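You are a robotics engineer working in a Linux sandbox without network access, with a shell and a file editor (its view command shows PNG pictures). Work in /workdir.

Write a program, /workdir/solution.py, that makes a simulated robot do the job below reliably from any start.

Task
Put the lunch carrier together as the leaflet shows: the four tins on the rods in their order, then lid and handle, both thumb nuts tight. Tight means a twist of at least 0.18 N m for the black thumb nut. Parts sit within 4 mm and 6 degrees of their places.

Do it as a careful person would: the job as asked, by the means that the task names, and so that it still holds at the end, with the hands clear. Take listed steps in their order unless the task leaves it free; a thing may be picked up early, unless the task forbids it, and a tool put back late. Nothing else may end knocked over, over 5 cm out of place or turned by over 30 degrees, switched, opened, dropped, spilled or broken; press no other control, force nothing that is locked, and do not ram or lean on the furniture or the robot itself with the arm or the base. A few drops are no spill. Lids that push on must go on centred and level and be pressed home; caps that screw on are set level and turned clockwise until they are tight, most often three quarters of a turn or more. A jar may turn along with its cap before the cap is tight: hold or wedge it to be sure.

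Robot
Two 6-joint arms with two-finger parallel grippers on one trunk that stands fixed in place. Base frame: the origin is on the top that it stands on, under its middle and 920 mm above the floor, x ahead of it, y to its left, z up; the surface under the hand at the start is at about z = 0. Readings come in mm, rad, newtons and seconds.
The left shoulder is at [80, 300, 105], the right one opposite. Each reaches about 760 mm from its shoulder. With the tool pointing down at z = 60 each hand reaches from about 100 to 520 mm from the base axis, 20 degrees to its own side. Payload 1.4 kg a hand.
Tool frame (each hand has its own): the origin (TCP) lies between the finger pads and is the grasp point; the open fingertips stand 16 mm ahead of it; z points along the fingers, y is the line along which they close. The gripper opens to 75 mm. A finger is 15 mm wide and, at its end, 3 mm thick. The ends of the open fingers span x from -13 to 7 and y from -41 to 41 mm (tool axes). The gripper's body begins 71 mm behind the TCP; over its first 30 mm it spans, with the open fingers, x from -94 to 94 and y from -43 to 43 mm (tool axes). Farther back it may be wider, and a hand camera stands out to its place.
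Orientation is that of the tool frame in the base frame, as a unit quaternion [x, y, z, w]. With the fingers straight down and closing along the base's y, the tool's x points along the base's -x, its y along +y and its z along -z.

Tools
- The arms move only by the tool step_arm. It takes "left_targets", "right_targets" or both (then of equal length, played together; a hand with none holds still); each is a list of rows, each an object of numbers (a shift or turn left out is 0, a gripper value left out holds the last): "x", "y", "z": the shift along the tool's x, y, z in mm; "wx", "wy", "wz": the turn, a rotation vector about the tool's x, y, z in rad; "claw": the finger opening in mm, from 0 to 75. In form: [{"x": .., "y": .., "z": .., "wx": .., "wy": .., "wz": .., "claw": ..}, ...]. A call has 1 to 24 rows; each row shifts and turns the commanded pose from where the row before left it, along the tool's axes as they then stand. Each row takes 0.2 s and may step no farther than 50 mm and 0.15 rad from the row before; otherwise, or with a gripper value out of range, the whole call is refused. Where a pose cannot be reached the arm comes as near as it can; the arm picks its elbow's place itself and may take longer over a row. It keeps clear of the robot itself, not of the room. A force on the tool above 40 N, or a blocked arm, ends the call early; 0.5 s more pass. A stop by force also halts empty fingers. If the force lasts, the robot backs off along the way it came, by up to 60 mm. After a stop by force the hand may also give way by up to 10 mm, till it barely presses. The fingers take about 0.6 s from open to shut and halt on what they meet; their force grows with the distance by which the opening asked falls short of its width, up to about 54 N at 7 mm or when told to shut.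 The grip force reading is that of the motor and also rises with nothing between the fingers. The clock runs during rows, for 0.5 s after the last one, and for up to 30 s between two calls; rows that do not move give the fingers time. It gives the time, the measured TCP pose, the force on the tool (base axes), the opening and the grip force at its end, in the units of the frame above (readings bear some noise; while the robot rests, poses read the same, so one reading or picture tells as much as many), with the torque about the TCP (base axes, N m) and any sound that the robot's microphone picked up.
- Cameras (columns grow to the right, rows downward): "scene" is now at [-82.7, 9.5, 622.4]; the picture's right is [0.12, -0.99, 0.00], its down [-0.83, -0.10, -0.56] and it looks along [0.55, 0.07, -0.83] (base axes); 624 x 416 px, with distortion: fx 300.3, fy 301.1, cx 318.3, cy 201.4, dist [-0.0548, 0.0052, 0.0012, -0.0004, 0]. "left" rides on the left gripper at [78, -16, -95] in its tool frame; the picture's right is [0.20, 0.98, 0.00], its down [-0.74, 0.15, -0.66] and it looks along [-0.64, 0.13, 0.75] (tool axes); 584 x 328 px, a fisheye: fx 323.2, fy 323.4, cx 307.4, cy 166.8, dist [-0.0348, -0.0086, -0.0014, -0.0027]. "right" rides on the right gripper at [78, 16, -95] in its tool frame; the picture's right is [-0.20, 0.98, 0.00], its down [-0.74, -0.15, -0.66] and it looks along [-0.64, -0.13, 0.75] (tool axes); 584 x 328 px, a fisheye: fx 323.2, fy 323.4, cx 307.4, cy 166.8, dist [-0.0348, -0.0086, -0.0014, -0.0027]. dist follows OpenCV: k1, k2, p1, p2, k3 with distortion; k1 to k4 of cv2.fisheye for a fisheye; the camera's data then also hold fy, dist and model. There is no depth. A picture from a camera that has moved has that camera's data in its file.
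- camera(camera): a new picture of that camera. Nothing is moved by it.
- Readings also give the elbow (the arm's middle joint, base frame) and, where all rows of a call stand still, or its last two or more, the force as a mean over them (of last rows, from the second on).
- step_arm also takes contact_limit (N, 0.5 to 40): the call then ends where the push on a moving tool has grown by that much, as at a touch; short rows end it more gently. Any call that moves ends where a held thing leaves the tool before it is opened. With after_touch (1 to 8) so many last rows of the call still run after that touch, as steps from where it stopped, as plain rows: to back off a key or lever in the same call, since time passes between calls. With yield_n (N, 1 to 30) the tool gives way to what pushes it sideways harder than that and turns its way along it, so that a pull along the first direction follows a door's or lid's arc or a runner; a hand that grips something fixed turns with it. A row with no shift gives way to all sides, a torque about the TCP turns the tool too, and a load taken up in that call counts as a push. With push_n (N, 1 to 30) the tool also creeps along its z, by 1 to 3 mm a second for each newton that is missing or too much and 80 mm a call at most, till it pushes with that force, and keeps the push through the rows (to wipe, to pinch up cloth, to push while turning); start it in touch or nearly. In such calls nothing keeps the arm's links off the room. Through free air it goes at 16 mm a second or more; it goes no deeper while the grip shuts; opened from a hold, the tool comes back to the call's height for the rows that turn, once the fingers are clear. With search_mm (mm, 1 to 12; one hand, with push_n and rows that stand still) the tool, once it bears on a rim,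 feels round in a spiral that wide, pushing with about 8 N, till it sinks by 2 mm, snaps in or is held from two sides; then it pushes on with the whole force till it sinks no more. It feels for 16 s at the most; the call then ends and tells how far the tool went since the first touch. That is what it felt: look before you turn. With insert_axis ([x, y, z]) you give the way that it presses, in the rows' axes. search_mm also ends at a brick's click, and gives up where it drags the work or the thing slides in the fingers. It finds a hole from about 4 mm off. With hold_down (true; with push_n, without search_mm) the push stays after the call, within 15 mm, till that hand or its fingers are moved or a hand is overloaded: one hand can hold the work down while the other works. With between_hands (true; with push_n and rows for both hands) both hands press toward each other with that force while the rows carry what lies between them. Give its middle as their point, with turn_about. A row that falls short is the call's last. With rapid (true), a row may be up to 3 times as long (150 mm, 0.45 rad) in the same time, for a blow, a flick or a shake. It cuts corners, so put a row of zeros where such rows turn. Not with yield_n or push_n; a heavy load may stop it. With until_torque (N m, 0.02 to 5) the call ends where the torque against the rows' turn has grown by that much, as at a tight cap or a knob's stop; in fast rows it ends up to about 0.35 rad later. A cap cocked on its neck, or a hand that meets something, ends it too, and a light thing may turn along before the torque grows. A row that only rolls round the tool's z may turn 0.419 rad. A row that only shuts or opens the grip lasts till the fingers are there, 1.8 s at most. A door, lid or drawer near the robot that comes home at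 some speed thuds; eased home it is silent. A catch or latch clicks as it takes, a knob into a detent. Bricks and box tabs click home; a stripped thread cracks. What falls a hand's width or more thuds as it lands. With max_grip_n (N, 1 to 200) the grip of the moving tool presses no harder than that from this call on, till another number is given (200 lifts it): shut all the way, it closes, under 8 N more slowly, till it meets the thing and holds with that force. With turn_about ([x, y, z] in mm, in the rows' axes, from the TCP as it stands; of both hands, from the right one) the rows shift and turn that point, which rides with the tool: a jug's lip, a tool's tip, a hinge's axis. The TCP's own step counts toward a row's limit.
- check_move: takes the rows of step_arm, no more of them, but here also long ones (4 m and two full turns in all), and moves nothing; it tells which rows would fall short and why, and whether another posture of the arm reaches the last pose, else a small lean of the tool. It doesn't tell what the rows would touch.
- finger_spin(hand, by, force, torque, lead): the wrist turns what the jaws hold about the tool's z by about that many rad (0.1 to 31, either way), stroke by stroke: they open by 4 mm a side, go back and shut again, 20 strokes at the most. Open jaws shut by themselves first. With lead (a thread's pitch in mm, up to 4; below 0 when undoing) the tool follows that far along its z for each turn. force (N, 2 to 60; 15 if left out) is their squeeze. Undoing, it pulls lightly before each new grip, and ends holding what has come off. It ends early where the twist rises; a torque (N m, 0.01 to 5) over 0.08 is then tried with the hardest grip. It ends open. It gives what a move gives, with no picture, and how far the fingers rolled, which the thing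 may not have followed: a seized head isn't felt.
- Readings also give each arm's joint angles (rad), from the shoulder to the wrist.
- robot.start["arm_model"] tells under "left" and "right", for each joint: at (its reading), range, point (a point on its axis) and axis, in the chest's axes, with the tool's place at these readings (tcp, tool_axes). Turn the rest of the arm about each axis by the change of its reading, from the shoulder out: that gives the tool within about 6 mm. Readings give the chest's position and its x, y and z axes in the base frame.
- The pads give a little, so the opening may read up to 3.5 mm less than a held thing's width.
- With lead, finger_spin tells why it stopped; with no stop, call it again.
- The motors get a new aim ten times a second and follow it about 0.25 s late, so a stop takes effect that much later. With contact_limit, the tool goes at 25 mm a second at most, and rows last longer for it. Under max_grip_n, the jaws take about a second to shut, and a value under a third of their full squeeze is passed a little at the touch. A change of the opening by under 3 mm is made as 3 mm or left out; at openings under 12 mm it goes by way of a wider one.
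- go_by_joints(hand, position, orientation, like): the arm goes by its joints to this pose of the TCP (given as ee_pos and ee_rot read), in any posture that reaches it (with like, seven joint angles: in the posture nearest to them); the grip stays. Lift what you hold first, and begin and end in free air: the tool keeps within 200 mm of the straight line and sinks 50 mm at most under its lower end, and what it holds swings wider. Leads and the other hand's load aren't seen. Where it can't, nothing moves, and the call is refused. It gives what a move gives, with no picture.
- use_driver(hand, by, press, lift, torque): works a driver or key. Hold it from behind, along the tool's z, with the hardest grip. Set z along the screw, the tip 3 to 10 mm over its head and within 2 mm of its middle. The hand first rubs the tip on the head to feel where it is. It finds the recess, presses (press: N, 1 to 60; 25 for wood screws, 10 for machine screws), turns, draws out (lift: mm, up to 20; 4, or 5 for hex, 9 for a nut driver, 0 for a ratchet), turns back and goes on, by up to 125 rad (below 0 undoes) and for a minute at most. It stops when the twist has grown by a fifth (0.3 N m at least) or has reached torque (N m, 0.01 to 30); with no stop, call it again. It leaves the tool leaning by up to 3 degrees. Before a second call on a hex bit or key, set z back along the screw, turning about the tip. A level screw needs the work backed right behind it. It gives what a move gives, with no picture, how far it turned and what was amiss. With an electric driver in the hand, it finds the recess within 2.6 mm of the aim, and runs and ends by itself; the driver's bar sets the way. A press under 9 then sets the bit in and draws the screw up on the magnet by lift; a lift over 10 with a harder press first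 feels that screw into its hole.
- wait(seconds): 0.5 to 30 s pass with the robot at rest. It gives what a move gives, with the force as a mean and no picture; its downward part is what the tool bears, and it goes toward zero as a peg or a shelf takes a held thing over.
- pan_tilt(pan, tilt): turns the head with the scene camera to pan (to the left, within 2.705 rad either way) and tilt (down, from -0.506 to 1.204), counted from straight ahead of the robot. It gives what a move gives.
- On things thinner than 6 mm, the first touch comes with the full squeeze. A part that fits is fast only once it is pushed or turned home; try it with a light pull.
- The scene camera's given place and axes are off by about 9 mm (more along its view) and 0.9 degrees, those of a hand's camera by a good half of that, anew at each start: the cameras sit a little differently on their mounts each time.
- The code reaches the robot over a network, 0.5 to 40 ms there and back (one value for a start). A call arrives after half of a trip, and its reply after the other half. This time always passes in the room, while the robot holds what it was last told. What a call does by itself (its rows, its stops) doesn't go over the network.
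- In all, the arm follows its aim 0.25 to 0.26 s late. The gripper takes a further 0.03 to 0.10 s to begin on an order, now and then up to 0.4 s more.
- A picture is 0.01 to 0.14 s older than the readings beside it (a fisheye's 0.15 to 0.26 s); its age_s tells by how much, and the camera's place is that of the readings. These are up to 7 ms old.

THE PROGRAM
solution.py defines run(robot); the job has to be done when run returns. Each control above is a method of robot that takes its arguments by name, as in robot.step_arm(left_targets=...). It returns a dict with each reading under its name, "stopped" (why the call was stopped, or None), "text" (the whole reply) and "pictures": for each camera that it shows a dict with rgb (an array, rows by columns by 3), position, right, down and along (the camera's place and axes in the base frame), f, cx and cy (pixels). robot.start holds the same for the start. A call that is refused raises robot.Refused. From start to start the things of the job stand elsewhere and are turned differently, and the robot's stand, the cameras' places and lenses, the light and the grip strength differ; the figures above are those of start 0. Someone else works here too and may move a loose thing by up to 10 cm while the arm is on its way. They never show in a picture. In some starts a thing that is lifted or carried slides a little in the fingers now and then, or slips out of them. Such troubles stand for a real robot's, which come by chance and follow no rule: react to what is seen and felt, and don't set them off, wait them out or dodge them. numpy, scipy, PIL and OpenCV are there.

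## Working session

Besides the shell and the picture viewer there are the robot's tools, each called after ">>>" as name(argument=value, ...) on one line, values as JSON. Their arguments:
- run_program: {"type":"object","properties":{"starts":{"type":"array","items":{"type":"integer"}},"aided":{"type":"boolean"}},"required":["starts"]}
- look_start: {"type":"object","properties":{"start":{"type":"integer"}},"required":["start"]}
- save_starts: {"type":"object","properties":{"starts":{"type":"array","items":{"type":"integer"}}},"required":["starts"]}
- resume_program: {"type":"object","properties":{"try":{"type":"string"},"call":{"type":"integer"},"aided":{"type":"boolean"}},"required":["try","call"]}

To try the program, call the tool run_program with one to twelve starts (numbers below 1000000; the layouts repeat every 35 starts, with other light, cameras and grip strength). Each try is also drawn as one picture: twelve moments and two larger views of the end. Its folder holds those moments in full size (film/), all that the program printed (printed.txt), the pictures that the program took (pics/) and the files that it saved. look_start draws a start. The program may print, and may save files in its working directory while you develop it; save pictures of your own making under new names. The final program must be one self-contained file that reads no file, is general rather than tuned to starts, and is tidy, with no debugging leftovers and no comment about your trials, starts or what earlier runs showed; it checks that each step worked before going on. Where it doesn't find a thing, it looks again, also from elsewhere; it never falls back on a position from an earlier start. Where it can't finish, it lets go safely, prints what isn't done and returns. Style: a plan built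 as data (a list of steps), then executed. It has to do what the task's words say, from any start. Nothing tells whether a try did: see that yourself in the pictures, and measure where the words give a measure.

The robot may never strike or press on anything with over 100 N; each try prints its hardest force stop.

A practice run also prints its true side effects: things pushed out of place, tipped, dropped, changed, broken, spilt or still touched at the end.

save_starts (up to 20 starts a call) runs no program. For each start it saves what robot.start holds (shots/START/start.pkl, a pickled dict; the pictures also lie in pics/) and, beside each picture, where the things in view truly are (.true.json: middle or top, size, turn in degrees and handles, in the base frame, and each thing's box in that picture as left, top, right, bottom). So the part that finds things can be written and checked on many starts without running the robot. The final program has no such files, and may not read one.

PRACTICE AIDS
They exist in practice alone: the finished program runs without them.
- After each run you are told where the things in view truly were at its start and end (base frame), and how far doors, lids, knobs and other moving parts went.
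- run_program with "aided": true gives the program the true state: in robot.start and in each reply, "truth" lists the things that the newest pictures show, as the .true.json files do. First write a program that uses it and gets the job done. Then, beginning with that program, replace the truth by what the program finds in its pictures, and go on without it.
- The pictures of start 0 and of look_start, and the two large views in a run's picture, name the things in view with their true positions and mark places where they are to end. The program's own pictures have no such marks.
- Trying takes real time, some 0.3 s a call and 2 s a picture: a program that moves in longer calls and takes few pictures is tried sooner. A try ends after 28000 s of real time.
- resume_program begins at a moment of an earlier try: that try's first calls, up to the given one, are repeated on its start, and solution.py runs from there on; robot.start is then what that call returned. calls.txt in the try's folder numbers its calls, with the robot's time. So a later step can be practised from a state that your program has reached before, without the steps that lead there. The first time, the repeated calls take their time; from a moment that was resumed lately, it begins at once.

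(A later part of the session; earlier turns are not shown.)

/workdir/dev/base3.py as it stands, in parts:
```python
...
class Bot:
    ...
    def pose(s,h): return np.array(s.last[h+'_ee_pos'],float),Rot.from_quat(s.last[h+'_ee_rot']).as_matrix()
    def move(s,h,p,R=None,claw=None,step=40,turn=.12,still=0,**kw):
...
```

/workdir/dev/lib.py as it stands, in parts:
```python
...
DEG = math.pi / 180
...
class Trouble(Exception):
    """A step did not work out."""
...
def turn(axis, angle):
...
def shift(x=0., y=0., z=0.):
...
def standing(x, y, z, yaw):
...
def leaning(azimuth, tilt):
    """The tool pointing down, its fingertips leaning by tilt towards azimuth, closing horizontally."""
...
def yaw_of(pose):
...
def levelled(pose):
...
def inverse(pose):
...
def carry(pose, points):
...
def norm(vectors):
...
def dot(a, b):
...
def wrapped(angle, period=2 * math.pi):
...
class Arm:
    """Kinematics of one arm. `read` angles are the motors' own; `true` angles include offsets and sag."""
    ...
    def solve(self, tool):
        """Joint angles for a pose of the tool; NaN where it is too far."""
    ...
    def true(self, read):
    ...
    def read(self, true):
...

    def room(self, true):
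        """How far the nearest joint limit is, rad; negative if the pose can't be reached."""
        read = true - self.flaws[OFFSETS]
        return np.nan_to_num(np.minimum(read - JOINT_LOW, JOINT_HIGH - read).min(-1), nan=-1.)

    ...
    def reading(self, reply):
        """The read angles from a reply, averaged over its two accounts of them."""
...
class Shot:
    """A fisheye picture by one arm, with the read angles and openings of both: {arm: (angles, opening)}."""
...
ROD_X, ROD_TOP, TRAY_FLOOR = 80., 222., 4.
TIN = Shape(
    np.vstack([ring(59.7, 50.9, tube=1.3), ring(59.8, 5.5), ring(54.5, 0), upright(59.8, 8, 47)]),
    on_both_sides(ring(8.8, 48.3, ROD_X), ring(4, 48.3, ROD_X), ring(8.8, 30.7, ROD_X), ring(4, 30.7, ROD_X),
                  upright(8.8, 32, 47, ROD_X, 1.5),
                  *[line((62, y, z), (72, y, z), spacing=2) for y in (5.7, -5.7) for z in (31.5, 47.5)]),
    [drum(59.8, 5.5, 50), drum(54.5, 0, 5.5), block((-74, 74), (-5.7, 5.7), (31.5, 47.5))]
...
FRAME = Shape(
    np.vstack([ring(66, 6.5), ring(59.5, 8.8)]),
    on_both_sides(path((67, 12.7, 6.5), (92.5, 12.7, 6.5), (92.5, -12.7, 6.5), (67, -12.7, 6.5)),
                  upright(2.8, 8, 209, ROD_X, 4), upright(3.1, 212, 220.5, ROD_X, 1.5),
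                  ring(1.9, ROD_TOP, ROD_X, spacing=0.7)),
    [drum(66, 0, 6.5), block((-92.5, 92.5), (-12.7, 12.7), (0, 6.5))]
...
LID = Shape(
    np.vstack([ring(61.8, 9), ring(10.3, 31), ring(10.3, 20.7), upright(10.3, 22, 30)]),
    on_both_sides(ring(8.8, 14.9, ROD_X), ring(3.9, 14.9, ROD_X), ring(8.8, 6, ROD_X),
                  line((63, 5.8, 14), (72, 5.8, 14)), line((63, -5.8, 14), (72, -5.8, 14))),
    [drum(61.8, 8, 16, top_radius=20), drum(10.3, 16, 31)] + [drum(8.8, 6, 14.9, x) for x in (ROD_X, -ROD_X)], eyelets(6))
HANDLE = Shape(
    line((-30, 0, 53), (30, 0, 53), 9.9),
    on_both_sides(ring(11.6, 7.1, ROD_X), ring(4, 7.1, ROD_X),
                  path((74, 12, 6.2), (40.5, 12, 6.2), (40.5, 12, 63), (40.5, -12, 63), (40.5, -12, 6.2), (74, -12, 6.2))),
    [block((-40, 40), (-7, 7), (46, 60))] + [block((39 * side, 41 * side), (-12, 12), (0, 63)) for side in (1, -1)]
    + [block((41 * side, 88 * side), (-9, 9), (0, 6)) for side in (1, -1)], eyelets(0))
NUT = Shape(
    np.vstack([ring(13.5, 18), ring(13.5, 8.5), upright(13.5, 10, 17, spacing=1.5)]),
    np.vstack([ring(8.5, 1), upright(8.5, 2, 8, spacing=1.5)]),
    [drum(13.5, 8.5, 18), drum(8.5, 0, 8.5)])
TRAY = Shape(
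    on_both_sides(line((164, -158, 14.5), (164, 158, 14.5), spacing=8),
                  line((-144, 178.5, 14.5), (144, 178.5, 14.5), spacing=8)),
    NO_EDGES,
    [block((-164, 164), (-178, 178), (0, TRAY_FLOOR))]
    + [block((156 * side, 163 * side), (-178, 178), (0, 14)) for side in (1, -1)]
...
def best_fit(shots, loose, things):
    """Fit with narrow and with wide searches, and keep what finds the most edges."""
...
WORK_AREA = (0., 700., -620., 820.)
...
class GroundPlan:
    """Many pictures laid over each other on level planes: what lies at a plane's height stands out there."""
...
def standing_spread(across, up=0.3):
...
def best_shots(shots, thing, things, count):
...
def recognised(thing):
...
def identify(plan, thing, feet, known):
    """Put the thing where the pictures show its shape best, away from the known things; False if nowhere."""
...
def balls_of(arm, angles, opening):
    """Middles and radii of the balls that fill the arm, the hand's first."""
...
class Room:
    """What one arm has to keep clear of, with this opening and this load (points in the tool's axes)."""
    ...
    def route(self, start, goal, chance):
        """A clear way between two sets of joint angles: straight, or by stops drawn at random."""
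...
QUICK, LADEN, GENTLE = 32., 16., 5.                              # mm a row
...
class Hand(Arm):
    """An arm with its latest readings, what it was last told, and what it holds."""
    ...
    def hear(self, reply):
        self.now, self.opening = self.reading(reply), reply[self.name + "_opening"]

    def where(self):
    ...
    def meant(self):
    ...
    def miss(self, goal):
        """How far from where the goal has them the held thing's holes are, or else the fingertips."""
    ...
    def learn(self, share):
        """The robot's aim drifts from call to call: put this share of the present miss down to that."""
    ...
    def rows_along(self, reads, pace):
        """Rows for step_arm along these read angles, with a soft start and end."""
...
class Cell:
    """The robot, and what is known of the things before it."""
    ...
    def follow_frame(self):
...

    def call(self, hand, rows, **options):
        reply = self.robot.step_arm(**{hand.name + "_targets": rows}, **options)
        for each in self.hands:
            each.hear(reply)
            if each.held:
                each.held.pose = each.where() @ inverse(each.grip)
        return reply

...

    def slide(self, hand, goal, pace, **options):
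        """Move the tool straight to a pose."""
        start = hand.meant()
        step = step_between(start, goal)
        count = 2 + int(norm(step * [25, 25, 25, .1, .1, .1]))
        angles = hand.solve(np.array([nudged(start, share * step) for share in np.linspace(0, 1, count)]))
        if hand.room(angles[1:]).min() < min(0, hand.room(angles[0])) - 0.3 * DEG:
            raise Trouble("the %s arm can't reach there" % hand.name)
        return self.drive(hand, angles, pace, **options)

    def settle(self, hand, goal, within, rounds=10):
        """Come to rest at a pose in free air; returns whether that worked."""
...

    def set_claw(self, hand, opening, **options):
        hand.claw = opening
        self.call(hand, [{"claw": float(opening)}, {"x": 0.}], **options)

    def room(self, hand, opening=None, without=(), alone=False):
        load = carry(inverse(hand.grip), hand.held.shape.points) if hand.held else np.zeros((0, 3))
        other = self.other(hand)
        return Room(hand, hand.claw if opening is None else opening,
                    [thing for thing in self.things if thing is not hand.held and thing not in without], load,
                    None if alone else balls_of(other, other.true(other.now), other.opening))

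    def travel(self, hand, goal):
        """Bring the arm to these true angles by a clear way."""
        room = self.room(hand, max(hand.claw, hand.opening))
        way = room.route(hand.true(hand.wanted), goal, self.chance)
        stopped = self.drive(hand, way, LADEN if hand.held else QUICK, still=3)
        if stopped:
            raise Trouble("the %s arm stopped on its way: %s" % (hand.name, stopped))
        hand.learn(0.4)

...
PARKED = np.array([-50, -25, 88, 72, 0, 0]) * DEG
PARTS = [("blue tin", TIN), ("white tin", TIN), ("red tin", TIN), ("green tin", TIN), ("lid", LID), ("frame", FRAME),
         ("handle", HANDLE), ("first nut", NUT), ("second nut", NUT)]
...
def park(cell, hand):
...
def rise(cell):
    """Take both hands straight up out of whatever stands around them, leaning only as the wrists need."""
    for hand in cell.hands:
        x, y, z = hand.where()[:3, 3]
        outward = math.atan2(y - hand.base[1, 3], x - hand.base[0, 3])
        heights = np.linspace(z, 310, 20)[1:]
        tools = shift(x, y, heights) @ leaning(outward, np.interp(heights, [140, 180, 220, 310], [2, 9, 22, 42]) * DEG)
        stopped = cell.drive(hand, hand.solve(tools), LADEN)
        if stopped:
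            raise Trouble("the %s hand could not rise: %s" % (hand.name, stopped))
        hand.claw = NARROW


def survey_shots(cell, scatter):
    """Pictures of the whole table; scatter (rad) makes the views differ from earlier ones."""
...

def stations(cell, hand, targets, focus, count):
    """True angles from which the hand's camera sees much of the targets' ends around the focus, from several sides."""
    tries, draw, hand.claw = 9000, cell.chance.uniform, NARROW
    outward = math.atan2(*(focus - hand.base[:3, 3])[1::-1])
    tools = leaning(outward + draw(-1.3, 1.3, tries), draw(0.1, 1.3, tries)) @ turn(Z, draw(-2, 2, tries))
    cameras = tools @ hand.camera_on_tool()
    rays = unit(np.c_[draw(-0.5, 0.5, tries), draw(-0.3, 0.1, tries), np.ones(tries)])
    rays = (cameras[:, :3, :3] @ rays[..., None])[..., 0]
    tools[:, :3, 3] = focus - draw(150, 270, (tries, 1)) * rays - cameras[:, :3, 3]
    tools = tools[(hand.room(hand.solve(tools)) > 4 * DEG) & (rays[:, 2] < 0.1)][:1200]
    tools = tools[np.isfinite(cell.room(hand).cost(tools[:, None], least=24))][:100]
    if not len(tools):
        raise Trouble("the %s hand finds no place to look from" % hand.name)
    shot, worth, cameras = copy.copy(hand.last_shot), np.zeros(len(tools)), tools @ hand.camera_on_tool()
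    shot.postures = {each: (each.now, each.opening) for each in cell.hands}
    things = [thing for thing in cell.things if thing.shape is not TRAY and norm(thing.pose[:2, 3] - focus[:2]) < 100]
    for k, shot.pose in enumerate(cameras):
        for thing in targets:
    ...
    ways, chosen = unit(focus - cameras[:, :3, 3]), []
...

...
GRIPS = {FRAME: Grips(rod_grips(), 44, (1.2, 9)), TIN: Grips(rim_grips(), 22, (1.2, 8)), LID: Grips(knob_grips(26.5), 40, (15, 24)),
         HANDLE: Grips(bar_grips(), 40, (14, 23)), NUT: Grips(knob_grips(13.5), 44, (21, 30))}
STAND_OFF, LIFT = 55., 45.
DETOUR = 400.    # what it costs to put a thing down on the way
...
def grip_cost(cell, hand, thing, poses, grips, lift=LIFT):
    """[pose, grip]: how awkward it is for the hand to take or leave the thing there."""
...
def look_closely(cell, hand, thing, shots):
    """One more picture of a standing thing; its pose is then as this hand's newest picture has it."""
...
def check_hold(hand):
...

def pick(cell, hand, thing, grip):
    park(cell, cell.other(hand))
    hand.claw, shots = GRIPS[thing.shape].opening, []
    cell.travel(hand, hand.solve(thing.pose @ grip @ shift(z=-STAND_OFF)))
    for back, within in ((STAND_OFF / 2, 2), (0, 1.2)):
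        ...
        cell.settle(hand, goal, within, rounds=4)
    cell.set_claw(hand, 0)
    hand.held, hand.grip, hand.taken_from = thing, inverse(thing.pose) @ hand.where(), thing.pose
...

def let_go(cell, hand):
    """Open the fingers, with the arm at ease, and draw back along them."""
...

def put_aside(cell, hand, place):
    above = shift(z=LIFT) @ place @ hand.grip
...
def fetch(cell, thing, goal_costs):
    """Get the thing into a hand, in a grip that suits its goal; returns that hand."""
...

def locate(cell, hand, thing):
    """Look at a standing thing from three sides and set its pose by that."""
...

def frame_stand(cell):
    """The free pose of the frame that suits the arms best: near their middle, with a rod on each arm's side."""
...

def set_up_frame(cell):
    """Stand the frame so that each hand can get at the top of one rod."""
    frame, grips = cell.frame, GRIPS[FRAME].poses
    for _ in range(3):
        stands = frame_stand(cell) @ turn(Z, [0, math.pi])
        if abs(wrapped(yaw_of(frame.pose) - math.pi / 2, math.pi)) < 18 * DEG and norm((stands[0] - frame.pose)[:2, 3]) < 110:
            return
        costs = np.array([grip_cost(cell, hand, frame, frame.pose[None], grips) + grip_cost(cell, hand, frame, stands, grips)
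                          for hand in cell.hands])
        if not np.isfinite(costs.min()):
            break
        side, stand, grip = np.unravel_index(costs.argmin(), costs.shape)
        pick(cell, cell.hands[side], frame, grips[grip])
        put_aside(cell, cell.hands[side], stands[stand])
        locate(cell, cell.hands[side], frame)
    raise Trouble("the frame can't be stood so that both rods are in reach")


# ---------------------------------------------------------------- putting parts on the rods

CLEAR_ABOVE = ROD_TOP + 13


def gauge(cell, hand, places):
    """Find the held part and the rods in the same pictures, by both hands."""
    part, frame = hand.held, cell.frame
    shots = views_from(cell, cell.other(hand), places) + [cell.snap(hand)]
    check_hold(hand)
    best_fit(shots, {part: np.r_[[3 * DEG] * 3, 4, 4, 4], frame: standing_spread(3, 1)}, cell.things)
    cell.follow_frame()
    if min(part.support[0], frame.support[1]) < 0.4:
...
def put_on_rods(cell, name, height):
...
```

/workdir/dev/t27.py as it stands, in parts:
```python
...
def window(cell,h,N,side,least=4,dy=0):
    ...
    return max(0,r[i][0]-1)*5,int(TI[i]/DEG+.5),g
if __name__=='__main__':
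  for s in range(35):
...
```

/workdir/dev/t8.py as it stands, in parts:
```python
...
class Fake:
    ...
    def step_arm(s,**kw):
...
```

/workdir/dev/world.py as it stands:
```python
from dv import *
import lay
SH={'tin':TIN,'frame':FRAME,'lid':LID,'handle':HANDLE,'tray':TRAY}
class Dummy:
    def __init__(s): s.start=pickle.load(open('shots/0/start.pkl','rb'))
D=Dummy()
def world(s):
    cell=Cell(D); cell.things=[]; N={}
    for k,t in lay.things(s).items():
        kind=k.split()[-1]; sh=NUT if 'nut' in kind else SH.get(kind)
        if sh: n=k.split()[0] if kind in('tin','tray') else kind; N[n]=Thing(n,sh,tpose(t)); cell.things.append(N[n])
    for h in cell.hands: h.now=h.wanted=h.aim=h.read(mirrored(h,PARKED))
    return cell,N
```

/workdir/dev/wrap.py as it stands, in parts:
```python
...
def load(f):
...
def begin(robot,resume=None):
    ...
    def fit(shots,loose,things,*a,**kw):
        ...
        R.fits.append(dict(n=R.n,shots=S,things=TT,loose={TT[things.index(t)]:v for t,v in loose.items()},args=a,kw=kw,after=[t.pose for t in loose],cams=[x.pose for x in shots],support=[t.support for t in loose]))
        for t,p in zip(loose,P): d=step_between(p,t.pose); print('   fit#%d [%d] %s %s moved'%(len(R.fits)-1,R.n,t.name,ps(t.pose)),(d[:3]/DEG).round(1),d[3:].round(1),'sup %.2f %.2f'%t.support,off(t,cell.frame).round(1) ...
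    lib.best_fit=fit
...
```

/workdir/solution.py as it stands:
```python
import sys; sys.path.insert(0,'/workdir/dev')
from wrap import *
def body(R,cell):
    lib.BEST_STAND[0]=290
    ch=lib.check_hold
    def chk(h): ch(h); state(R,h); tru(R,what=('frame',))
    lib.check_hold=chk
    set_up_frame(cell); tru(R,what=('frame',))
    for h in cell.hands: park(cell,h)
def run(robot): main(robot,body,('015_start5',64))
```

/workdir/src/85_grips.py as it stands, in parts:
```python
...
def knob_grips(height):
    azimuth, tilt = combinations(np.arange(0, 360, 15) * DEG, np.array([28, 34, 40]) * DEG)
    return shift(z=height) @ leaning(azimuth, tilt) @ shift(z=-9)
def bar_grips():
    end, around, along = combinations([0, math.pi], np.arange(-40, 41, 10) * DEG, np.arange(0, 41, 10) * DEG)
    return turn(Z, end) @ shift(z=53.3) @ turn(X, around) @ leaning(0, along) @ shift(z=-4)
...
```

```bash
cd /workdir && cat > dev/t34.py <<'EOF'
from wrap import *
D=[]
for run in ('015_start5','019_start5','017_start5'):
    L=load(f'runs/{run}/log.pkl')['log']
    for hn in ('left','right'):
        A=Arm(hn); prev=None
        for i,(n,name,kw,r,st) in enumerate(L[:-1]):
            if st is None: continue
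            aim,w,hd,lead,held=st[hn]
            nx=L[i+1]
            if kw.get(hn+'_targets')==24 and nx[2].get(hn+'_targets',0)>0 and np.allclose(nx[4][hn][1],w) and i>0 and L[i-1][4] and not held:
                N=24+nx[2][hn+'_targets']
                if N<48 and not np.allclose(L[i-1][4][hn][1],w):
                    q0=A.reading(L[i-1][3]) if 'left_ee_pos' in L[i-1][3] else L[i-1][4][hn][1]; q1=A.reading(r); q2=A.reading(nx[3])
                    still=3 if run!='019_start5' else (2 if r['left_opening']<30 else 1)
                    if run=='019_start5': continue
                    share=23.5/(N-still-1)
                    if share>0.95: continue
                    v=(q2-q0)/(N-still-1)/0.2
                    D.append((v,(q0+share*(q2-q0))-q1))
D=np.array(D)/DEG; print(len(D))
for j in range(6):
    v,e=D[:,0,j],D[:,1,j]; ok=np.abs(e)<2
    print(j,ok.sum(),'slope %.4f'%(v[ok]@e[ok]/(v[ok]@v[ok])),'vrms %.1f'%v.std(), np.sort(e*np.sign(v)).round(1))
EOF
python3 dev/t34.py
```

```text
25
0 12 slope 0.0967 vrms 9.9 [-45.  -17.8  -8.4  -7.3  -4.9  -3.8  -3.5  -3.2  -3.1  -2.1  -1.2  -0.6  -0.4  -0.1  -0.1  -0.1  -0.    0.2   0.9   0.9   1.6   1.8   3.1   3.2   3.8]
1 15 slope -0.1451 vrms 3.8 [-10.7  -3.6  -2.6  -2.4  -2.3  -1.6  -1.5  -1.2  -1.2  -1.   -0.8  -0.8  -0.7  -0.4  -0.2  -0.1   0.    0.5   0.7   0.7   3.8   3.9   5.2   6.3   7.6]
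2 12 slope 0.0118 vrms 5.6 [-14.8  -4.5  -4.3  -2.7  -2.4  -2.1  -1.4  -0.5  -0.5  -0.4  -0.2   0.    0.    0.3   0.4   0.5   1.6   1.9   2.7   4.6   4.9   6.3  12.3  14.4  19.5]
3 12 slope 0.0291 vrms 4.6 [-10.6  -4.   -2.5  -0.9  -0.7  -0.5  -0.4   0.1   0.2   0.5   0.7   1.1   1.3   1.6   2.    2.8   3.1   3.4   3.8   4.2   4.6   5.7   7.9   9.7  16.3]
4 14 slope 0.0257 vrms 5.9 [-28.6  -4.2  -4.1  -3.3  -3.2  -3.2  -3.   -2.1  -1.6  -0.9  -0.6  -0.6  -0.2  -0.    0.    0.1   0.4   0.7   0.8   0.9   1.    1.9   2.    2.3   3.5]
5 20 slope 0.0087 vrms 21.3 [-14.1  -4.9  -1.5  -1.2  -1.1  -1.   -0.9  -0.9  -0.7  -0.3   0.    0.1   0.3   0.4   0.5   0.6   0.7   1.4   1.5   1.6   1.9   2.    5.2   5.3   6.3]
```

```bash
cd /workdir && python3 - <<'EOF'
def sub(f,a,b,n=1):
    s=open(f).read(); assert s.count(a)>=1,(f,a); open(f,'w').write(s.replace(a,b) if n==0 else s.replace(a,b,n))
def cut(f,a,b,new):
    s=open(f).read(); i=s.index(a); j=s.index(b,i) if b else len(s); open(f,'w').write(s[:i]+new+s[j:])
f='src/80_cell.py'
cut(f,'    def call(self, hand','    def slide(','''    def call(self, rows, **options):
        """One call of step_arm, with rows for one hand or both: {hand: rows}."""
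        reply = self.robot.step_arm(**{hand.name + "_targets": own for hand, own in rows.items()}, **options)
        for hand in self.hands:
            hand.hear(reply)
            if hand.held:
                hand.held.pose = hand.where() @ inverse(hand.grip)
        return reply

    def drive(self, ways, pace, still=1, **options):
        """Follow true angles, {hand: angles}; returns why the robot stopped early, if it did."""
        rows = {hand: hand.rows_along(hand.read(angles), pace) for hand, angles in ways.items()}
        count = max(map(len, rows.values())) + still
        for hand, own in rows.items():
            own[0]["claw"] = float(hand.claw)
            own += [{"x": 0.}] * (count - len(own))
        for at in range(0, count, 24):
            reply = self.call({hand: own[at:at + 24] for hand, own in rows.items()}, **options)
            stopped = reply["stopped"] or ("out of reach" if "out of reach" in reply["text"] else None)
            if stopped:
                for hand in ways:
                    hand.aim, hand.wanted, hand.heading = hand.now, hand.now, np.zeros(6)
                return stopped
        return None

''')
sub(f,'return self.drive(hand, angles, pace, **options)','return self.drive({hand: angles}, pace, **options)')
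sub(f,'self.drive(hand, way, LADEN','self.drive({hand: way}, LADEN')
cut(f,'    def set_claw','    def room(','''    def set_claw(self, hands, opening, **options):
        for hand in hands:
            hand.claw = opening
        self.call({hand: [{"claw": float(opening)}, {"x": 0.}] for hand in hands}, **options)

''')
sub(f,'''self.opening = self.reading(reply), reply[self.name + "_opening"]''','''self.opening = self.reading(reply), reply[self.name + "_opening"]
        self.twist = reply[self.name + "_torque"][2]    # counterclockwise, on the tool''')
sub(f,'''    def room(self, hand, opening=None, without=(), alone=False):
        load = carry(inverse(hand.grip), hand.held.shape.points) if hand.held else np.zeros((0, 3))
        other = self.other(hand)
        return Room(hand, hand.claw if opening is None else opening,
                    [thing for thing in self.things if thing is not hand.held and thing not in without], load,
                    None if alone else balls_of(other, other.true(other.now), other.opening))
''','''    def room(self, hand):
        load = carry(inverse(hand.grip), hand.held.shape.points) if hand.held else np.zeros((0, 3))
        other = self.other(hand)
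        return Room(hand, max(hand.claw, hand.opening), [thing for thing in self.things if thing is not hand.held], load,
                    balls_of(other, other.true(other.now), other.opening))
''')
sub(f,'''        room = self.room(hand, max(hand.claw, hand.opening))
        way = room.route(''','''        way = self.room(hand).route(''')
sub('src/82_look.py','cell.drive(hand, hand.solve(tools), LADEN)','cell.drive({hand: hand.solve(tools)}, LADEN)')
f='src/82_look.py'
sub(f,'def stations(','''def stands_there(shots, thing, things):
    """Whether the pictures show the thing about where it is thought to be; if so its pose is put right."""
    before, shots = thing.pose, best_shots(shots, thing, things, 8)
    if shots:
        best_fit(shots, {thing: standing_spread(3, 1)}, things)
    if not (shots and recognised(thing)):
        thing.pose = before
        return False
    thing.pose = levelled(thing.pose)
    return True


def look_again(cell):
    """Look over the whole table, and search for all that is not where it was."""
    for attempt in range(3):
        shots = survey_shots(cell, 0.05 * attempt)
        top = max([cell.frame, *cell.seats], key=lambda part: (part.shape is not NUT, part.pose[2, 3]))
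        loose = [thing for thing in cell.things if thing is top or (thing is not cell.frame and thing not in cell.seats)]
        lost = [thing for thing in loose if not stands_there(shots, thing, cell.things)]
        plan, known = GroundPlan(shots, WORK_AREA), [thing for thing in loose if thing not in lost]
        for thing in list(lost):
            if identify(plan, thing, [thing.pose[2, 3]] if thing is top else [TRAY_FLOOR, 0], known):
                lost.remove(thing)
                known.append(thing)
        if top is not cell.frame:
            seen = top.pose @ inverse(cell.seats[top])
            cell.frame.pose = standing(*seen[:2, 3], cell.frame.pose[2, 3], yaw_of(cell.frame.pose)
                                       + wrapped(yaw_of(seen) - yaw_of(cell.frame.pose), math.pi))
        cell.follow_frame()
        lost = [thing.name for thing in lost if thing.shape is not TRAY]
        if not lost:
            return
    raise Trouble("not found: " + ", ".join(lost))


def stations(''')
f='src/88_skills.py'
sub(f,'cell.set_claw(hand,','cell.set_claw([hand],',0)
sub(f,'def pick(cell, hand, thing, grip):\n    park(cell, cell.other(hand))\n    hand.claw, shots = GRIPS[thing.shape].opening, []\n    cell.travel(hand, hand.solve(thing.pose @ grip @ shift(z=-STAND_OFF)))',
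 'def approach(cell, hand, thing, grip):\n    """Bring the open fingers around the thing, looking at it on the way."""\n    hand.claw, shots = GRIPS[thing.shape].opening, []\n    cell.travel(hand, hand.solve(thing.pose @ grip @ shift(z=-STAND_OFF)))')
sub(f,'''    cell.set_claw([hand], 0)
    hand.held, hand.grip, hand.taken_from = thing, inverse(thing.pose) @ hand.where(), thing.pose
    check_hold(hand)
    hand.wanted = hand.now
''','''

def take(cell, hand, thing, grip):
    park(cell, cell.other(hand))
    approach(cell, hand, thing, grip)
    cell.set_claw([hand], 0, max_grip_n=FULL_GRIP)
    hand.held, hand.grip, hand.taken_from = thing, inverse(thing.pose) @ hand.where(), thing.pose
    check_hold(hand)
    hand.wanted = hand.now


def pick(cell, hand, thing, grip):
    take(cell, hand, thing, grip)
''')
cut(f,'def let_go','def put_aside','''def ease(cell, hand):
    """Take the strain off the arm: aim for where it is."""
    hand.held, hand.wanted, hand.heading = None, hand.now, np.zeros(6)
    cell.slide(hand, hand.where(), GENTLE, still=0)


def let_go(cell, hand, check=True):
    """Open the fingers, draw back along them, and see that the thing has stayed."""
    thing, shots = hand.held, []
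    ease(cell, hand)
    cell.set_claw([hand], GRIPS[thing.shape].opening)
    thing.pose, start = levelled(thing.pose), hand.meant()
    for back in (STAND_OFF / 2, STAND_OFF):
        cell.slide(hand, start @ shift(z=-back), 8, still=2)
        hand.learn(0.7)
        stays = not check or look_closely(cell, hand, thing, shots)
    if not stays:
        raise Trouble("the %s is not where it was put" % thing.name)


def set_down(cell, hand, pose):
    """Lower the held thing from just above a pose till it stands, and leave it there."""
    thing = hand.held
    for depth in (2, 6, 10, 14):
        cell.slide(hand, shift(z=-depth) @ pose @ hand.grip, GENTLE)
        check_hold(hand)
        if hand.miss(hand.meant())[:, 2].mean() > 3.5:
            break
    if abs(thing.pose[2, 3] - pose[2, 3]) > 9:
        raise Trouble("the %s doesn't come to stand" % thing.name)
    thing.pose = standing(*thing.pose[:2, 3], pose[2, 3], yaw_of(thing.pose))
    let_go(cell, hand)


''')
cut(f,'def locate(','def frame_stand','')
cut(f,'def set_up_frame','# ---------------------------------------------------------------- putting parts','''def set_up_frame(cell):
    """Slide the frame round by one of its rods, till each hand can get at the top of one."""
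    frame, grips = cell.frame, GRIPS[FRAME].poses
    for _ in range(4):
        stand, yaw = frame_stand(cell), yaw_of(frame.pose)
        angle, offset = wrapped(yaw_of(stand) - yaw, math.pi), (stand - frame.pose)[:2, 3]
        if abs(angle) < 18 * DEG and norm(offset) < 110:
            return
        moves, shares = [], np.linspace(0, 1, 7)
        for whole in (angle, angle - math.pi * np.sign(angle), angle / 2):
            way = shift(*np.outer(offset, shares)) @ frame.pose @ turn(Z, whole * shares)
            pulled = norm(((way[-1] - way[0]) @ grips)[:, :2, 3])
            for hand in cell.hands:
                costs = grip_cost(cell, hand, frame, way, grips, 1).max(0) - 2 * pulled + 600 * abs(whole - angle)
                moves.append((costs.min(), hand, grips[costs.argmin()], way))
        cost, hand, grip, way = min(moves, key=lambda move: move[0])
        if not np.isfinite(cost):
            break
        way = inverse(frame.pose) @ way
        take(cell, hand, frame, grip)
        way = shift(*(frame.pose - levelled(frame.pose))[:3, 3]) @ levelled(frame.pose) @ way @ inverse(levelled(frame.pose))
        stopped = cell.drive({hand: hand.solve(way @ hand.meant())}, 10, still=2)
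        if stopped:
            raise Trouble("the frame doesn't slide: " + stopped)
        let_go(cell, hand, check=False)
        look_again(cell)
    raise Trouble("the frame can't be stood so that both rods are in reach")


''')
sub(f,'''        way = inverse(frame.pose) @ way
        take(cell, hand, frame, grip)
        way = shift(*(frame.pose - levelled(frame.pose))[:3, 3]) @ levelled(frame.pose) @ way @ inverse(levelled(frame.pose))
        stopped = cell.drive({hand: hand.solve(way @ hand.meant())}, 10, still=2)
''','''        take(cell, hand, frame, grip)
        stopped = cell.drive({hand: hand.solve(way @ inverse(way[0]) @ hand.meant())}, 10, still=2)
''')
sub('src/85_grips.py','STAND_OFF, LIFT = 55., 45.','STAND_OFF, LIFT, FULL_GRIP = 55., 45., 200')
open('src/90_nuts.py','w').write('''

# ---------------------------------------------------------------- the thumb nuts

PITCH, THREAD_START = 1., ROD_TOP - 3
AZIMUTHS = np.arange(-180, 180, 5) * DEG


def widest_window(fine):
    """The highest azimuth and the width of the longest stretch of AZIMUTHS that is fine."""
    edges = np.flatnonzero(np.diff(np.r_[0, fine, 0])).reshape(-1, 2)
    first, end = max(edges, key=lambda pair: pair[1] - pair[0], default=(0, 0))
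    return AZIMUTHS[end - 1], (end - 1 - first) * 5 * DEG


def on_rod(cell, hand, height, azimuth=0.):
    """The pose of a nut at this height on the rod at the hand's side."""
    rod = -hand.side * np.sign(cell.frame.pose[1, 0]) * ROD_X
    return shift(*carry(cell.frame.pose, [[rod, 0, height]])[0]) @ turn(Z, azimuth)


def catch_thread(cell, hand, places, first, width):
    """One try at setting the held nut on its rod and turning it into the thread; a light pull tells."""
    def at(gap, azimuth=first):
        return on_rod(cell, hand, ROD_TOP + gap, azimuth) @ hand.grip

    cell.settle(hand, at(7), 1.2)
    gauge(cell, hand, places)
    cell.settle(hand, at(4), 0.8, rounds=14)
    cell.slide(hand, at(-5), 3)
    if hand.miss(at(-5))[0, 2] > 2 and norm(hand.miss(at(-5))[0, :2]) < 4:
        cell.drive({hand: hand.solve(at(-7, first - np.linspace(0, width, 12)))}, 10, still=2)
        check_hold(hand)
        pulled = shift(z=6) @ hand.where()
        cell.slide(hand, pulled, 3, still=2)
        check_hold(hand)
        if hand.miss(pulled)[0, 2] < -3:
            return True
    cell.slide(hand, shift(z=14) @ hand.meant(), GENTLE)
    cell.slide(hand, at(12), 10)
    gauge(cell, hand, places)
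    return False


def start_nut(cell, side):
    """Start a nut on the rod at one side, with the hand of that side."""
    hand, grips = next(hand for hand in cell.hands if hand.name == side), GRIPS[NUT].poses
    nut = min((thing for thing in cell.things if thing.shape is NUT and thing not in cell.seats),
              key=lambda thing: norm(thing.pose[:2, 3] - hand.base[:2, 3]))
    costs = grip_cost(cell, hand, nut, on_rod(cell, hand, THREAD_START)[None], grips, 18).reshape(24, -1)
    costs = np.max([np.roll(costs, steps, 0) for steps in range(3)], 0).min(0)
    fetch(cell, nut, {hand: np.tile(costs, 24), cell.other(hand): np.full(len(grips), np.inf)})
    hand.grip = turn(Z, -math.atan2(hand.grip[1, 2], hand.grip[0, 2])) @ hand.grip
    costs = grip_cost(cell, hand, nut, on_rod(cell, hand, THREAD_START, AZIMUTHS), hand.grip[None], 18)[:, 0]
    first, width = widest_window(costs < costs.min() + 250)
    if width < 20 * DEG:
        raise Trouble("no room to turn the %s" % nut.name)
    first, width = first - max(0, width - 50 * DEG) / 2, min(width, 50 * DEG)
    above = on_rod(cell, hand, CLEAR_ABOVE + 3, first) @ hand.grip
    cell.travel(hand, hand.solve(above))
    check_hold(hand)
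    cell.settle(hand, above, 2.5, rounds=4)
    places = stations(cell, cell.other(hand), [nut, cell.frame], on_rod(cell, hand, ROD_TOP + 6)[:3, 3], 3)
    gauge(cell, hand, places)
    if not any(catch_thread(cell, hand, places, first, width) for _ in range(4)):
        raise Trouble("the %s doesn't take the thread" % nut.name)
    cell.slide(hand, shift(z=-2) @ hand.where(), GENTLE)
    nut.pose = on_rod(cell, hand, THREAD_START)
    cell.seats[nut] = inverse(cell.frame.pose) @ nut.pose
    let_go(cell, hand)


class Turner:
    """One hand at its nut, with the lean and the range of azimuths in which it has the longest strokes."""

    def __init__(self, cell, hand, other=None):
        self.hand, place = hand, on_rod(cell, hand, THREAD_START)
        self.nut = min(cell.seats, key=lambda part: norm((part.pose - place)[:3, 3]))
        room = Room(hand, GRIPS[NUT].opening, [thing for thing in cell.things if thing is not self.nut],
                    other_arm=other and other.sweep())
        windows = []
        for self.tilt in np.arange(45, 86, 10) * DEG:
            grips = self.grip(AZIMUTHS)
            steps = np.stack([place @ grips, shift(z=-5 * PITCH) @ place @ grips], 1)
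            windows.append((*widest_window(np.isfinite(room.cost(steps, least=3))), self.tilt))
        self.first, self.width, self.tilt = max(windows, key=lambda window: min(window[1], 110 * DEG) + 0.3 * window[2])

    def grip(self, azimuth):
        return shift(z=15) @ leaning(azimuth, self.tilt) @ shift(z=-6)

    def way(self, start, end):
        """True angles for the stroke between two turns, counted clockwise from its beginning."""
        return self.hand.solve(shift(*self.nut.pose[:3, 3]) @ self.grip(self.first - np.linspace(start, end, 12)))

    def sweep(self):
        middles, radii = balls_of(self.hand, self.way(0, self.width)[[0, 4, 7, 11]], GRIPS[NUT].opening)
        return middles.reshape(-1, 3), np.tile(radii, 4)

    def narrow(self, width):
        self.first, self.width = self.first - (self.width - width) / 2, width

    def turned(self):
        pointing = self.hand.where()[:2, 2]
        return self.first - math.atan2(pointing[1], pointing[0])

    def centre(self):
        """The shut fingers lie on both sides of the nut, wherever it has got to."""
        tool = self.hand.where()
        across = tool[:3, 1] * [1, 1, 0]
        self.nut.pose = shift(*0.5 * dot((tool - self.nut.pose)[:3, 3], across) * across) @ self.nut.pose


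def go_to_nuts(cell):
    """Bring the open fingers of each hand around its nut, ready for strokes of the same length."""
    tight, roomy = sorted((Turner(cell, hand) for hand in cell.hands), key=lambda turner: turner.width)
    tight.narrow(min(tight.width - 5 * DEG, 100 * DEG))
    turners = [tight, Turner(cell, roomy.hand, tight)]
    width = min(turner.width for turner in turners)
    if width < 20 * DEG:
        raise Trouble("no room to turn the nuts")
    for hand in cell.hands:
        park(cell, hand)
    for turner in turners:
        turner.narrow(width)
        turner.nut.pose = shift(*turner.nut.pose[:3, 3])
        approach(cell, turner.hand, turner.nut, turner.grip(turner.first - width / 2))
    return turners


def swing(cell, turners, end, pace, **options):
    return cell.drive({turner.hand: turner.way(turner.turned(), end) for turner in turners}, pace, **options)
''')
f='dev/wrap.py'
sub(f,"if len(loose)>1 and t.shape.holes is not None else ''","if len(loose)>1 and t.shape is not FRAME else ''")
EOF
python3 dev/build.py; cat dev/build.py; grep -n "def let_go" -A16 dev/lib.py | head -5
```

```text
import glob,sys
parts=sorted(glob.glob('/workdir/src/[0-9]*.py'))
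s=''.join(open(p).read() for p in parts)
open('/workdir/dev/lib.py','w').write(s)
if len(sys.argv)>1:
    open('/workdir/solution.py','w').write(s+''.join('\n\n'+open(f).read() for f in sys.argv[1:] if f!='final'))
1372:def let_go(cell, hand, check=True):
1373-    """Open the fingers, draw back along them, and see that the thing has stayed."""
1374-    thing, shots = hand.held, []
1375-    ease(cell, hand)
1376-    cell.set_claw([hand], GRIPS[thing.shape].opening)
```

```bash
cd /workdir && cat > dev/dry.py <<'EOF'
# kinematic dry run over the layouts
import time,traceback
from world import *
import lib
NAMES=dict(blue='blue tin',white='white tin',red='red tin',green='green tin')
W={TIN:4,LID:20,HANDLE:19,NUT:26,FRAME:5.5}
class Stat: rows=0; calls=0; pics=0; log=[]
def call(self,rows,**o):
    Stat.calls+=1; Stat.rows+=len(list(rows.values())[0])
    for h in self.hands:
        h.now=h.wanted
        h.opening=h.claw if h.claw>0 else (W[h.held.shape] if h.held else h.opening)
        if h.held: h.held.pose=h.where()@inverse(h.grip)
    return dict(stopped=None,text='')
def snap(self,hand):
    Stat.pics+=1
    hand.last_shot=Shot(hand,{e:(e.now,e.opening) for e in self.hands},D.start['pictures'][hand.name]); return hand.last_shot
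def bf(shots,loose,things,*a):
    for t in loose: t.support=(1,1)
def sd(cell,hand,pose):
    cell.slide(hand,shift(z=-2)@pose@hand.grip,GENTLE); hand.held.pose=pose; lib.let_go(cell,hand)
def ct(cell,hand,places,first,width):
    Stat.log.append('w%d'%(width/DEG+.5))
    at=lambda gap,az=first: on_rod(cell,hand,ROD_TOP+gap,az)@hand.grip
    cell.slide(hand,at(-3),3); cell.drive({hand:hand.solve(at(-3,first-np.linspace(0,width,12)))},10); return True
pa=lib.put_aside; pk=lib.take
def put(cell,hand,place): Stat.log.append('aside'); pa(cell,hand,place)
def tk(cell,hand,thing,grip):
    Stat.log.append(thing.name[:2]+':'+hand.name[0]); ch=lib.check_hold; lib.check_hold=lambda h:None; pk(cell,hand,thing,grip); lib.check_hold=ch; hand.opening=W[thing.shape]
Cell.call=call; Cell.snap=snap; lib.best_fit=bf; lib.set_down=sd; lib.catch_thread=ct; lib.put_aside=put; lib.take=tk; Hand.learn=lambda s,x:None
lib.look_again=lambda cell:[park(cell,h) for h in cell.hands]
def dry(s):
    cell,N=world(s); Stat.rows=Stat.calls=Stat.pics=0; Stat.log=[]; t0=time.time()
    for t in cell.things: t.name=NAMES.get(t.name,t.name)
    cell.frame=N['frame']
    for h in cell.hands: h.claw=h.opening=20; snap(cell,h)
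    try:
        set_up_frame(cell)
        for n,z in (('blue tin',6),('white tin',53),('red tin',100),('green tin',147),('lid',194.5),('handle',208.5)): put_on_rods(cell,n,z); cell.follow_frame()
        for side in('left','right'): start_nut(cell,side)
        T=go_to_nuts(cell); Stat.log+=['%s t%d %d'%(t.hand.name[0],t.tilt/DEG+.5,round(t.first/DEG)) for t in T]+['W%d'%(T[0].width/DEG+.5)]
    except Trouble as e: Stat.log.append('FAIL '+str(e)+' '+'>'.join(f.name for f in traceback.extract_tb(e.__traceback__)[1:]))
    print(s,cell.frame.pose[:2,3].round().astype(int),' '.join(Stat.log),'| %ds robot %d pics %ds cpu'%(Stat.rows*.2+Stat.calls*.5,Stat.pics,time.time()-t0),flush=True)
if __name__=='__main__':
    for s in sys.argv[1:]: dry(int(s))
EOF
export OMP_NUM_THREADS=1 OPENBLAS_NUM_THREADS=1; (python3 dev/dry.py $(seq 0 2 34) > /tmp/d0.txt 2>&1 & python3 dev/dry.py $(seq 1 2 34) > /tmp/d1.txt 2>&1; wait); sort -n /tmp/d0.txt /tmp/d1.txt
```

```text
Still running in the background as job /tmp/bash_jobs.1000/a40aa1ae109a (pid 4979).
```

```bash
cd /workdir; cat /tmp/bash_jobs.1000/a40aa1ae109a/rc; sort -n /tmp/d0.txt /tmp/d1.txt
```

```text
0
  return room.cost(grip_steps(tools, lift)) + (np.arccos(-tools[..., 2, 2]) / DEG - 30) ** 2 / 4
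/workdir/dev/lib.py:1261: RuntimeWarning: invalid value encountered in arccos
0 [350 180] fr:r bl:l wh:l re:l gr:l li:r aside li:l ha:r aside ha:l nu:l w40 nu:r w35 l t55 -12 r t85 80 W50 | 851s robot 128 pics 44s cpu
1 [359 202] bl:l wh:l re:l gr:l li:l ha:l aside ha:l nu:l w40 FAIL no way to bring the nut1 to its place start_nut>fetch>next_move | 662s robot 110 pics 50s cpu
2 [397  87] bl:l wh:l re:l gr:l li:r aside li:l ha:r aside ha:l nu:l w45 nu:r w40 l t85 8 r t85 95 W85 | 787s robot 126 pics 34s cpu
3 [350  80] fr:l bl:l wh:r re:l gr:l li:r ha:r nu:l w40 nu:r w45 l t65 -2 r t85 90 W80 | 751s robot 120 pics 43s cpu
4 [380 140] fr:r bl:l wh:l re:l gr:l li:r aside li:l ha:l nu:l w45 nu:r w40 l t75 3 r t85 92 W75 | 767s robot 124 pics 46s cpu
5 [350  70] fr:r bl:l wh:l re:l gr:l li:r ha:r FAIL no clear way for the left arm put_on_rods>gauge>views_from>travel>route | 531s robot 88 pics 45s cpu
6 [350  80] fr:r bl:l wh:l re:l gr:l li:r ha:r aside ha:l nu:l w40 nu:r w45 l t65 -2 r t85 90 W80 | 787s robot 124 pics 43s cpu
7 [350 190] fr:r bl:l wh:l re:l gr:l li:l ha:r aside ha:l FAIL no way to bring the nut0 to its place start_nut>fetch>next_move | 648s robot 104 pics 44s cpu
8 [350 240] fr:r bl:l wh:l re:l gr:l li:l ha:l aside ha:l FAIL no way to bring the nut0 to its place start_nut>fetch>next_move | 641s robot 104 pics 63s cpu
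9 [360 140] fr:l bl:l wh:l re:l gr:l li:r aside li:l ha:r aside ha:l nu:l w45 nu:r w45 FAIL no clear way for the left arm go_to_nuts>park>travel>route | 809s robot 124 pics 40s cpu
10 [345 215] bl:l wh:l re:l gr:l li:r aside li:l ha:l aside ha:l FAIL no way to bring the nut0 to its place start_nut>fetch>next_move | 654s robot 106 pics 26s cpu
11 [396  92] bl:l wh:l re:l gr:l li:r aside li:l ha:r aside ha:l nu:l w45 nu:r w40 l t85 3 r t85 90 W80 | 809s robot 126 pics 37s cpu
12 [350 110] fr:r bl:l wh:l re:l gr:l li:r aside li:l ha:r aside FAIL no way to bring the handle to its place put_on_rods>fetch>next_move | 596s robot 92 pics 31s cpu
13 [350  70] fr:r bl:l wh:l re:l gr:l li:r ha:r nu:l w35 nu:r w45 l t65 -2 r t85 93 W85 | 752s robot 120 pics 50s cpu
14 [354  83] bl:l wh:l re:l gr:l li:r ha:r nu:l w45 nu:r w50 l t75 -2 r t85 90 W80 | 709s robot 118 pics 44s cpu
15 [350  80] fr:r bl:l wh:l re:l gr:l li:r ha:r nu:l w40 nu:r w45 l t65 -2 r t85 90 W80 | 761s robot 120 pics 53s cpu
16 [403  74] bl:l wh:l re:l gr:l li:r aside li:l ha:r aside ha:l nu:l w40 nu:r w45 l t85 13 r t85 100 W95 | 801s robot 126 pics 30s cpu
17 [350 140] fr:r bl:l wh:l re:l gr:l li:r aside li:l ha:r aside ha:l nu:l w45 nu:r w45 l t65 -2 r t85 88 W70 | 853s robot 128 pics 38s cpu
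18 [295  42] bl:l wh:r FAIL no clear way for the left arm put_on_rods><genexpr>>slip_over_tips>gauge>views_from>travel>route | 147s robot 25 pics 28s cpu
19 [350 220] fr:r bl:l aside bl:l wh:l re:l gr:l li:l ha:l aside ha:l FAIL no way to bring the nut0 to its place start_nut>fetch>next_move | 684s robot 108 pics 62s cpu
20 [350 240] fr:r bl:l aside bl:l wh:l re:l gr:l li:l ha:l aside ha:l FAIL no way to bring the nut0 to its place start_nut>fetch>next_move | 684s robot 108 pics 50s cpu
21 [350  60] fr:r bl:l wh:l re:l gr:l li:r ha:r nu:l w40 nu:r w45 l t75 3 r t85 95 W90 | 752s robot 120 pics 45s cpu
22 [350 140] fr:r bl:l wh:l re:l gr:l li:l ha:r aside ha:l nu:l w45 nu:r w45 l t65 -2 r t85 88 W70 | 779s robot 124 pics 54s cpu
23 [438  47] bl:l wh:r aside wh:l re:l gr:l li:r aside li:l ha:r nu:l w40 nu:r w45 r t85 98 l t85 10 W90 | 801s robot 126 pics 26s cpu
24 [432 107] bl:l wh:l re:l gr:l li:r aside li:l ha:r aside FAIL no way to bring the handle to its place put_on_rods>fetch>next_move | 537s robot 90 pics 18s cpu
25 [350 110] fr:l bl:l aside bl:l wh:l re:l gr:l li:r aside li:l ha:r aside ha:l nu:l w45 nu:r w45 l t65 -2 r t85 90 W75 | 890s robot 132 pics 67s cpu
26 [343  71] bl:l wh:r re:l gr:l li:r ha:r nu:l w40 nu:r w40 l t65 8 r t85 105 W95 | 727s robot 118 pics 48s cpu
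27 [350 110] fr:l bl:l wh:l re:l gr:l li:r aside li:l ha:r aside ha:l nu:l w45 nu:r w45 l t65 -2 r t85 90 W75 | 834s robot 128 pics 43s cpu
28 [350 120] fr:r bl:l wh:l re:l gr:l li:r aside li:l ha:r aside ha:l nu:l w40 nu:r w45 l t65 -2 r t85 90 W75 | 841s robot 128 pics 41s cpu
29 [352 190] bl:l aside bl:l wh:l re:l gr:l li:r aside li:l ha:l aside ha:l nu:l w45 FAIL no way to bring the nut1 to its place start_nut>fetch>next_move | 740s robot 118 pics 36s cpu
30 [385  96] bl:l wh:r re:l gr:l li:r aside li:l ha:r nu:l w40 nu:r w45 l t85 8 r t85 95 W85 | 766s robot 122 pics 52s cpu
31 [406 149] bl:l wh:l re:l gr:l li:r aside li:l ha:r aside ha:l nu:l w40 FAIL no way to bring the nut1 to its place start_nut>fetch>next_move | 703s robot 114 pics 31s cpu
32 [350  40] fr:r bl:l wh:r re:l gr:l li:r ha:r nu:l w35 nu:r w40 l t75 3 r t85 98 W95 | 760s robot 120 pics 75s cpu
33 [350 110] fr:l bl:l wh:l re:l gr:l li:r aside li:l ha:r aside ha:l nu:l w45 nu:r w45 l t65 -2 r t85 90 W75 | 859s robot 128 pics 53s cpu
34 [354 215] bl:l wh:l re:l gr:l li:l ha:r aside ha:l FAIL no way to bring the nut0 to its place start_nut>fetch>next_move | 606s robot 102 pics 44s cpu
```

```bash
cd /workdir && python3 - <<'EOF'
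def sub(f,a,b,n=1):
    s=open(f).read(); assert s.count(a)>=1,(f,a); open(f,'w').write(s.replace(a,b) if n==0 else s.replace(a,b,n))
f='src/85_grips.py'
sub(f,"(np.arccos(-tools[..., 2, 2]) / DEG - 30)","(np.arccos(np.clip(-tools[..., 2, 2], -1, 1)) / DEG - 30)")
sub(f,"np.array([28, 34, 40]) * DEG","np.array([28, 34, 40, 46]) * DEG")
sub(f,"np.arange(-40, 41, 10) * DEG, np.arange(0, 41, 10) * DEG","np.arange(-50, 51, 10) * DEG, np.arange(0, 51, 10) * DEG")
EOF
python3 dev/build.py; cat > dev/t35.py <<'EOF'
from world import *
cell,N=world(5); L,R=cell.hands; cell.frame=N['frame']
nut=N['nut0']; G=GRIPS[NUT].poses
print(grip_cost(cell,R,nut,nut.pose[None],G)[0].reshape(24,4).min(0))
SE=dict(red=100,green=147,lid=194.5,handle=208.5)
cell.things=[N[n] for n in SE]+[nut]; cell.seats={N[n]:shift(z=z) for n,z in SE.items()}
def pw(h):
    c=grip_cost(cell,h,nut,on_rod(cell,h,THREAD_START,AZIMUTHS),G[1:4],18)
    w=[widest_window(c[:,k]<900)[1]/DEG for k in range(3)]
    return max(0,max(w))
for yaw in (75,90,105):
    print('yaw',yaw)
    for y in (-50,0,100,150,180,210,240):
        o=[]
        for x in (130,180,230,280,320,350,380,410):
            cell.frame.pose=standing(x,y,0,yaw*DEG); cell.follow_frame(); cell.seats[nut]=shift(z=-100)
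            s=[max(0,Turner(cell,h).width/DEG) for h in cell.hands]
            o.append('%2d/%3d %2d/%3d'%(pw(L)+.5,s[0]+.5,pw(R)+.5,s[1]+.5))
        print('%4d '%y,' | '.join(o))
EOF
time python3 dev/t35.py
```

```text
[660.69 672.11 696.82 734.72]
yaw 75
 -50  75/110  0/ 10 | 85/120 30/ 25 | 80/120 55/100 | 75/125 70/110 | 70/125 80/120 | 70/125 85/125 | 65/125 85/120 | 60/120 85/125
   0  60/105 55/100 | 75/115 60/110 | 70/120 70/110 | 65/125 85/115 | 65/120 85/125 | 60/120 90/120 | 60/115 95/125 | 55/115 90/125
 100   0/  0 65/100 |  0/ 15 90/120 | 35/105 90/110 | 45/115 95/125 | 45/110 95/125 | 45/110 90/130 | 45/110 90/130 | 45/110 90/130
 150   0/  0 70/ 85 |  0/  0 80/130 | 15/ 30 95/125 | 30/110 95/130 | 35/115 90/130 | 35/115 85/130 | 40/115 80/135 | 40/115 75/135
 180   0/  0 70/ 90 |  0/  0 80/125 |  0/ 20 90/125 | 20/110 90/130 | 30/115 85/130 | 30/110 80/135 | 35/110 75/135 | 35/110 55/135
 210   0/  0 65/ 90 |  0/  0 85/125 |  0/ 20 90/130 | 15/105 80/130 | 20/115 75/135 | 25/115 65/135 | 30/120 50/130 | 30/120 15/135
 240   0/  0 60/ 85 |  0/  0 85/115 |  0/ 15 80/135 |  5/105 70/135 | 15/115 55/135 | 20/120 30/130 | 25/120  0/130 | 25/120  0/125
yaw 90
 -50  75/110 15/ 15 | 80/120 35/ 35 | 85/125 60/105 | 90/120 70/115 | 90/125 70/125 | 85/125 70/120 | 80/130 70/125 | 80/135 70/125
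   0  55/100 55/100 | 65/110 65/110 | 75/115 75/115 | 85/120 85/120 | 80/120 80/120 | 80/125 80/125 | 75/125 75/125 | 75/125 75/125
 100   0/  0 75/105 |  0/  0 90/120 | 35/ 35 95/120 | 55/105 90/125 | 60/120 90/130 | 60/125 90/125 | 60/120 85/130 | 60/115 80/135
 150   0/  0 75/100 |  0/  0 90/125 |  0/ 15 90/130 | 40/105 90/130 | 45/110 90/130 | 50/115 85/135 | 50/115 80/135 | 55/115 65/135
 180   0/  0 70/120 |  0/  0 95/115 |  0/ 10 90/130 | 25/100 90/130 | 40/110 85/135 | 45/115 80/135 | 45/110 65/135 | 50/110 40/135
 210   0/  0 70/110 |  0/  0 90/110 |  0/  0 85/135 | 20/ 95 85/135 | 30/115 70/135 | 35/115 55/130 | 40/120 30/135 | 45/105  0/130
 240   0/  0 75/105 |  0/  0 80/110 |  0/  0 80/130 | 10/100 65/135 | 25/110 45/130 | 30/110 15/135 | 35/115  0/130 | 40/115  0/125
yaw 105
 -50  70/ 95 25/ 20 | 80/120 40/100 | 85/120 55/110 | 90/125 55/120 | 95/120 55/115 | 90/120 55/110 | 95/125 55/110 | 90/130 50/110
   0  55/100 60/105 | 60/110 75/115 | 70/110 70/120 | 85/115 65/125 | 85/125 65/120 | 90/120 60/120 | 95/125 60/115 | 90/125 55/115
 100   0/  0 80/115 |  0/  0 90/120 | 25/ 20 85/125 | 55/105 80/125 | 75/115 75/130 | 75/120 70/130 | 75/125 65/130 | 75/120 60/130
 150   0/  0 85/115 |  0/  0 95/130 |  0/  0 90/125 | 40/ 90 80/130 | 60/105 75/135 | 65/120 70/130 | 65/120 60/135 | 70/125 45/130
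 180   0/  0 80/115 |  0/  0 90/115 |  0/  0 90/130 | 35/ 30 80/130 | 50/110 75/130 | 55/115 65/135 | 60/120 40/130 | 60/125  0/135
 210   0/  0 85/115 |  0/  0 85/110 |  0/  0 85/130 | 25/ 30 75/130 | 45/105 55/135 | 50/115 40/130 | 55/115  0/135 | 55/120  0/130
 240   0/  0 80/115 |  0/  0 80/120 |  0/  0 75/135 | 15/ 25 55/135 | 35/105 20/135 | 45/115  0/130 | 50/110  0/130 | 50/115  0/125
real	0m11.301s
user	0m11.095s
sys	0m0.332s
```

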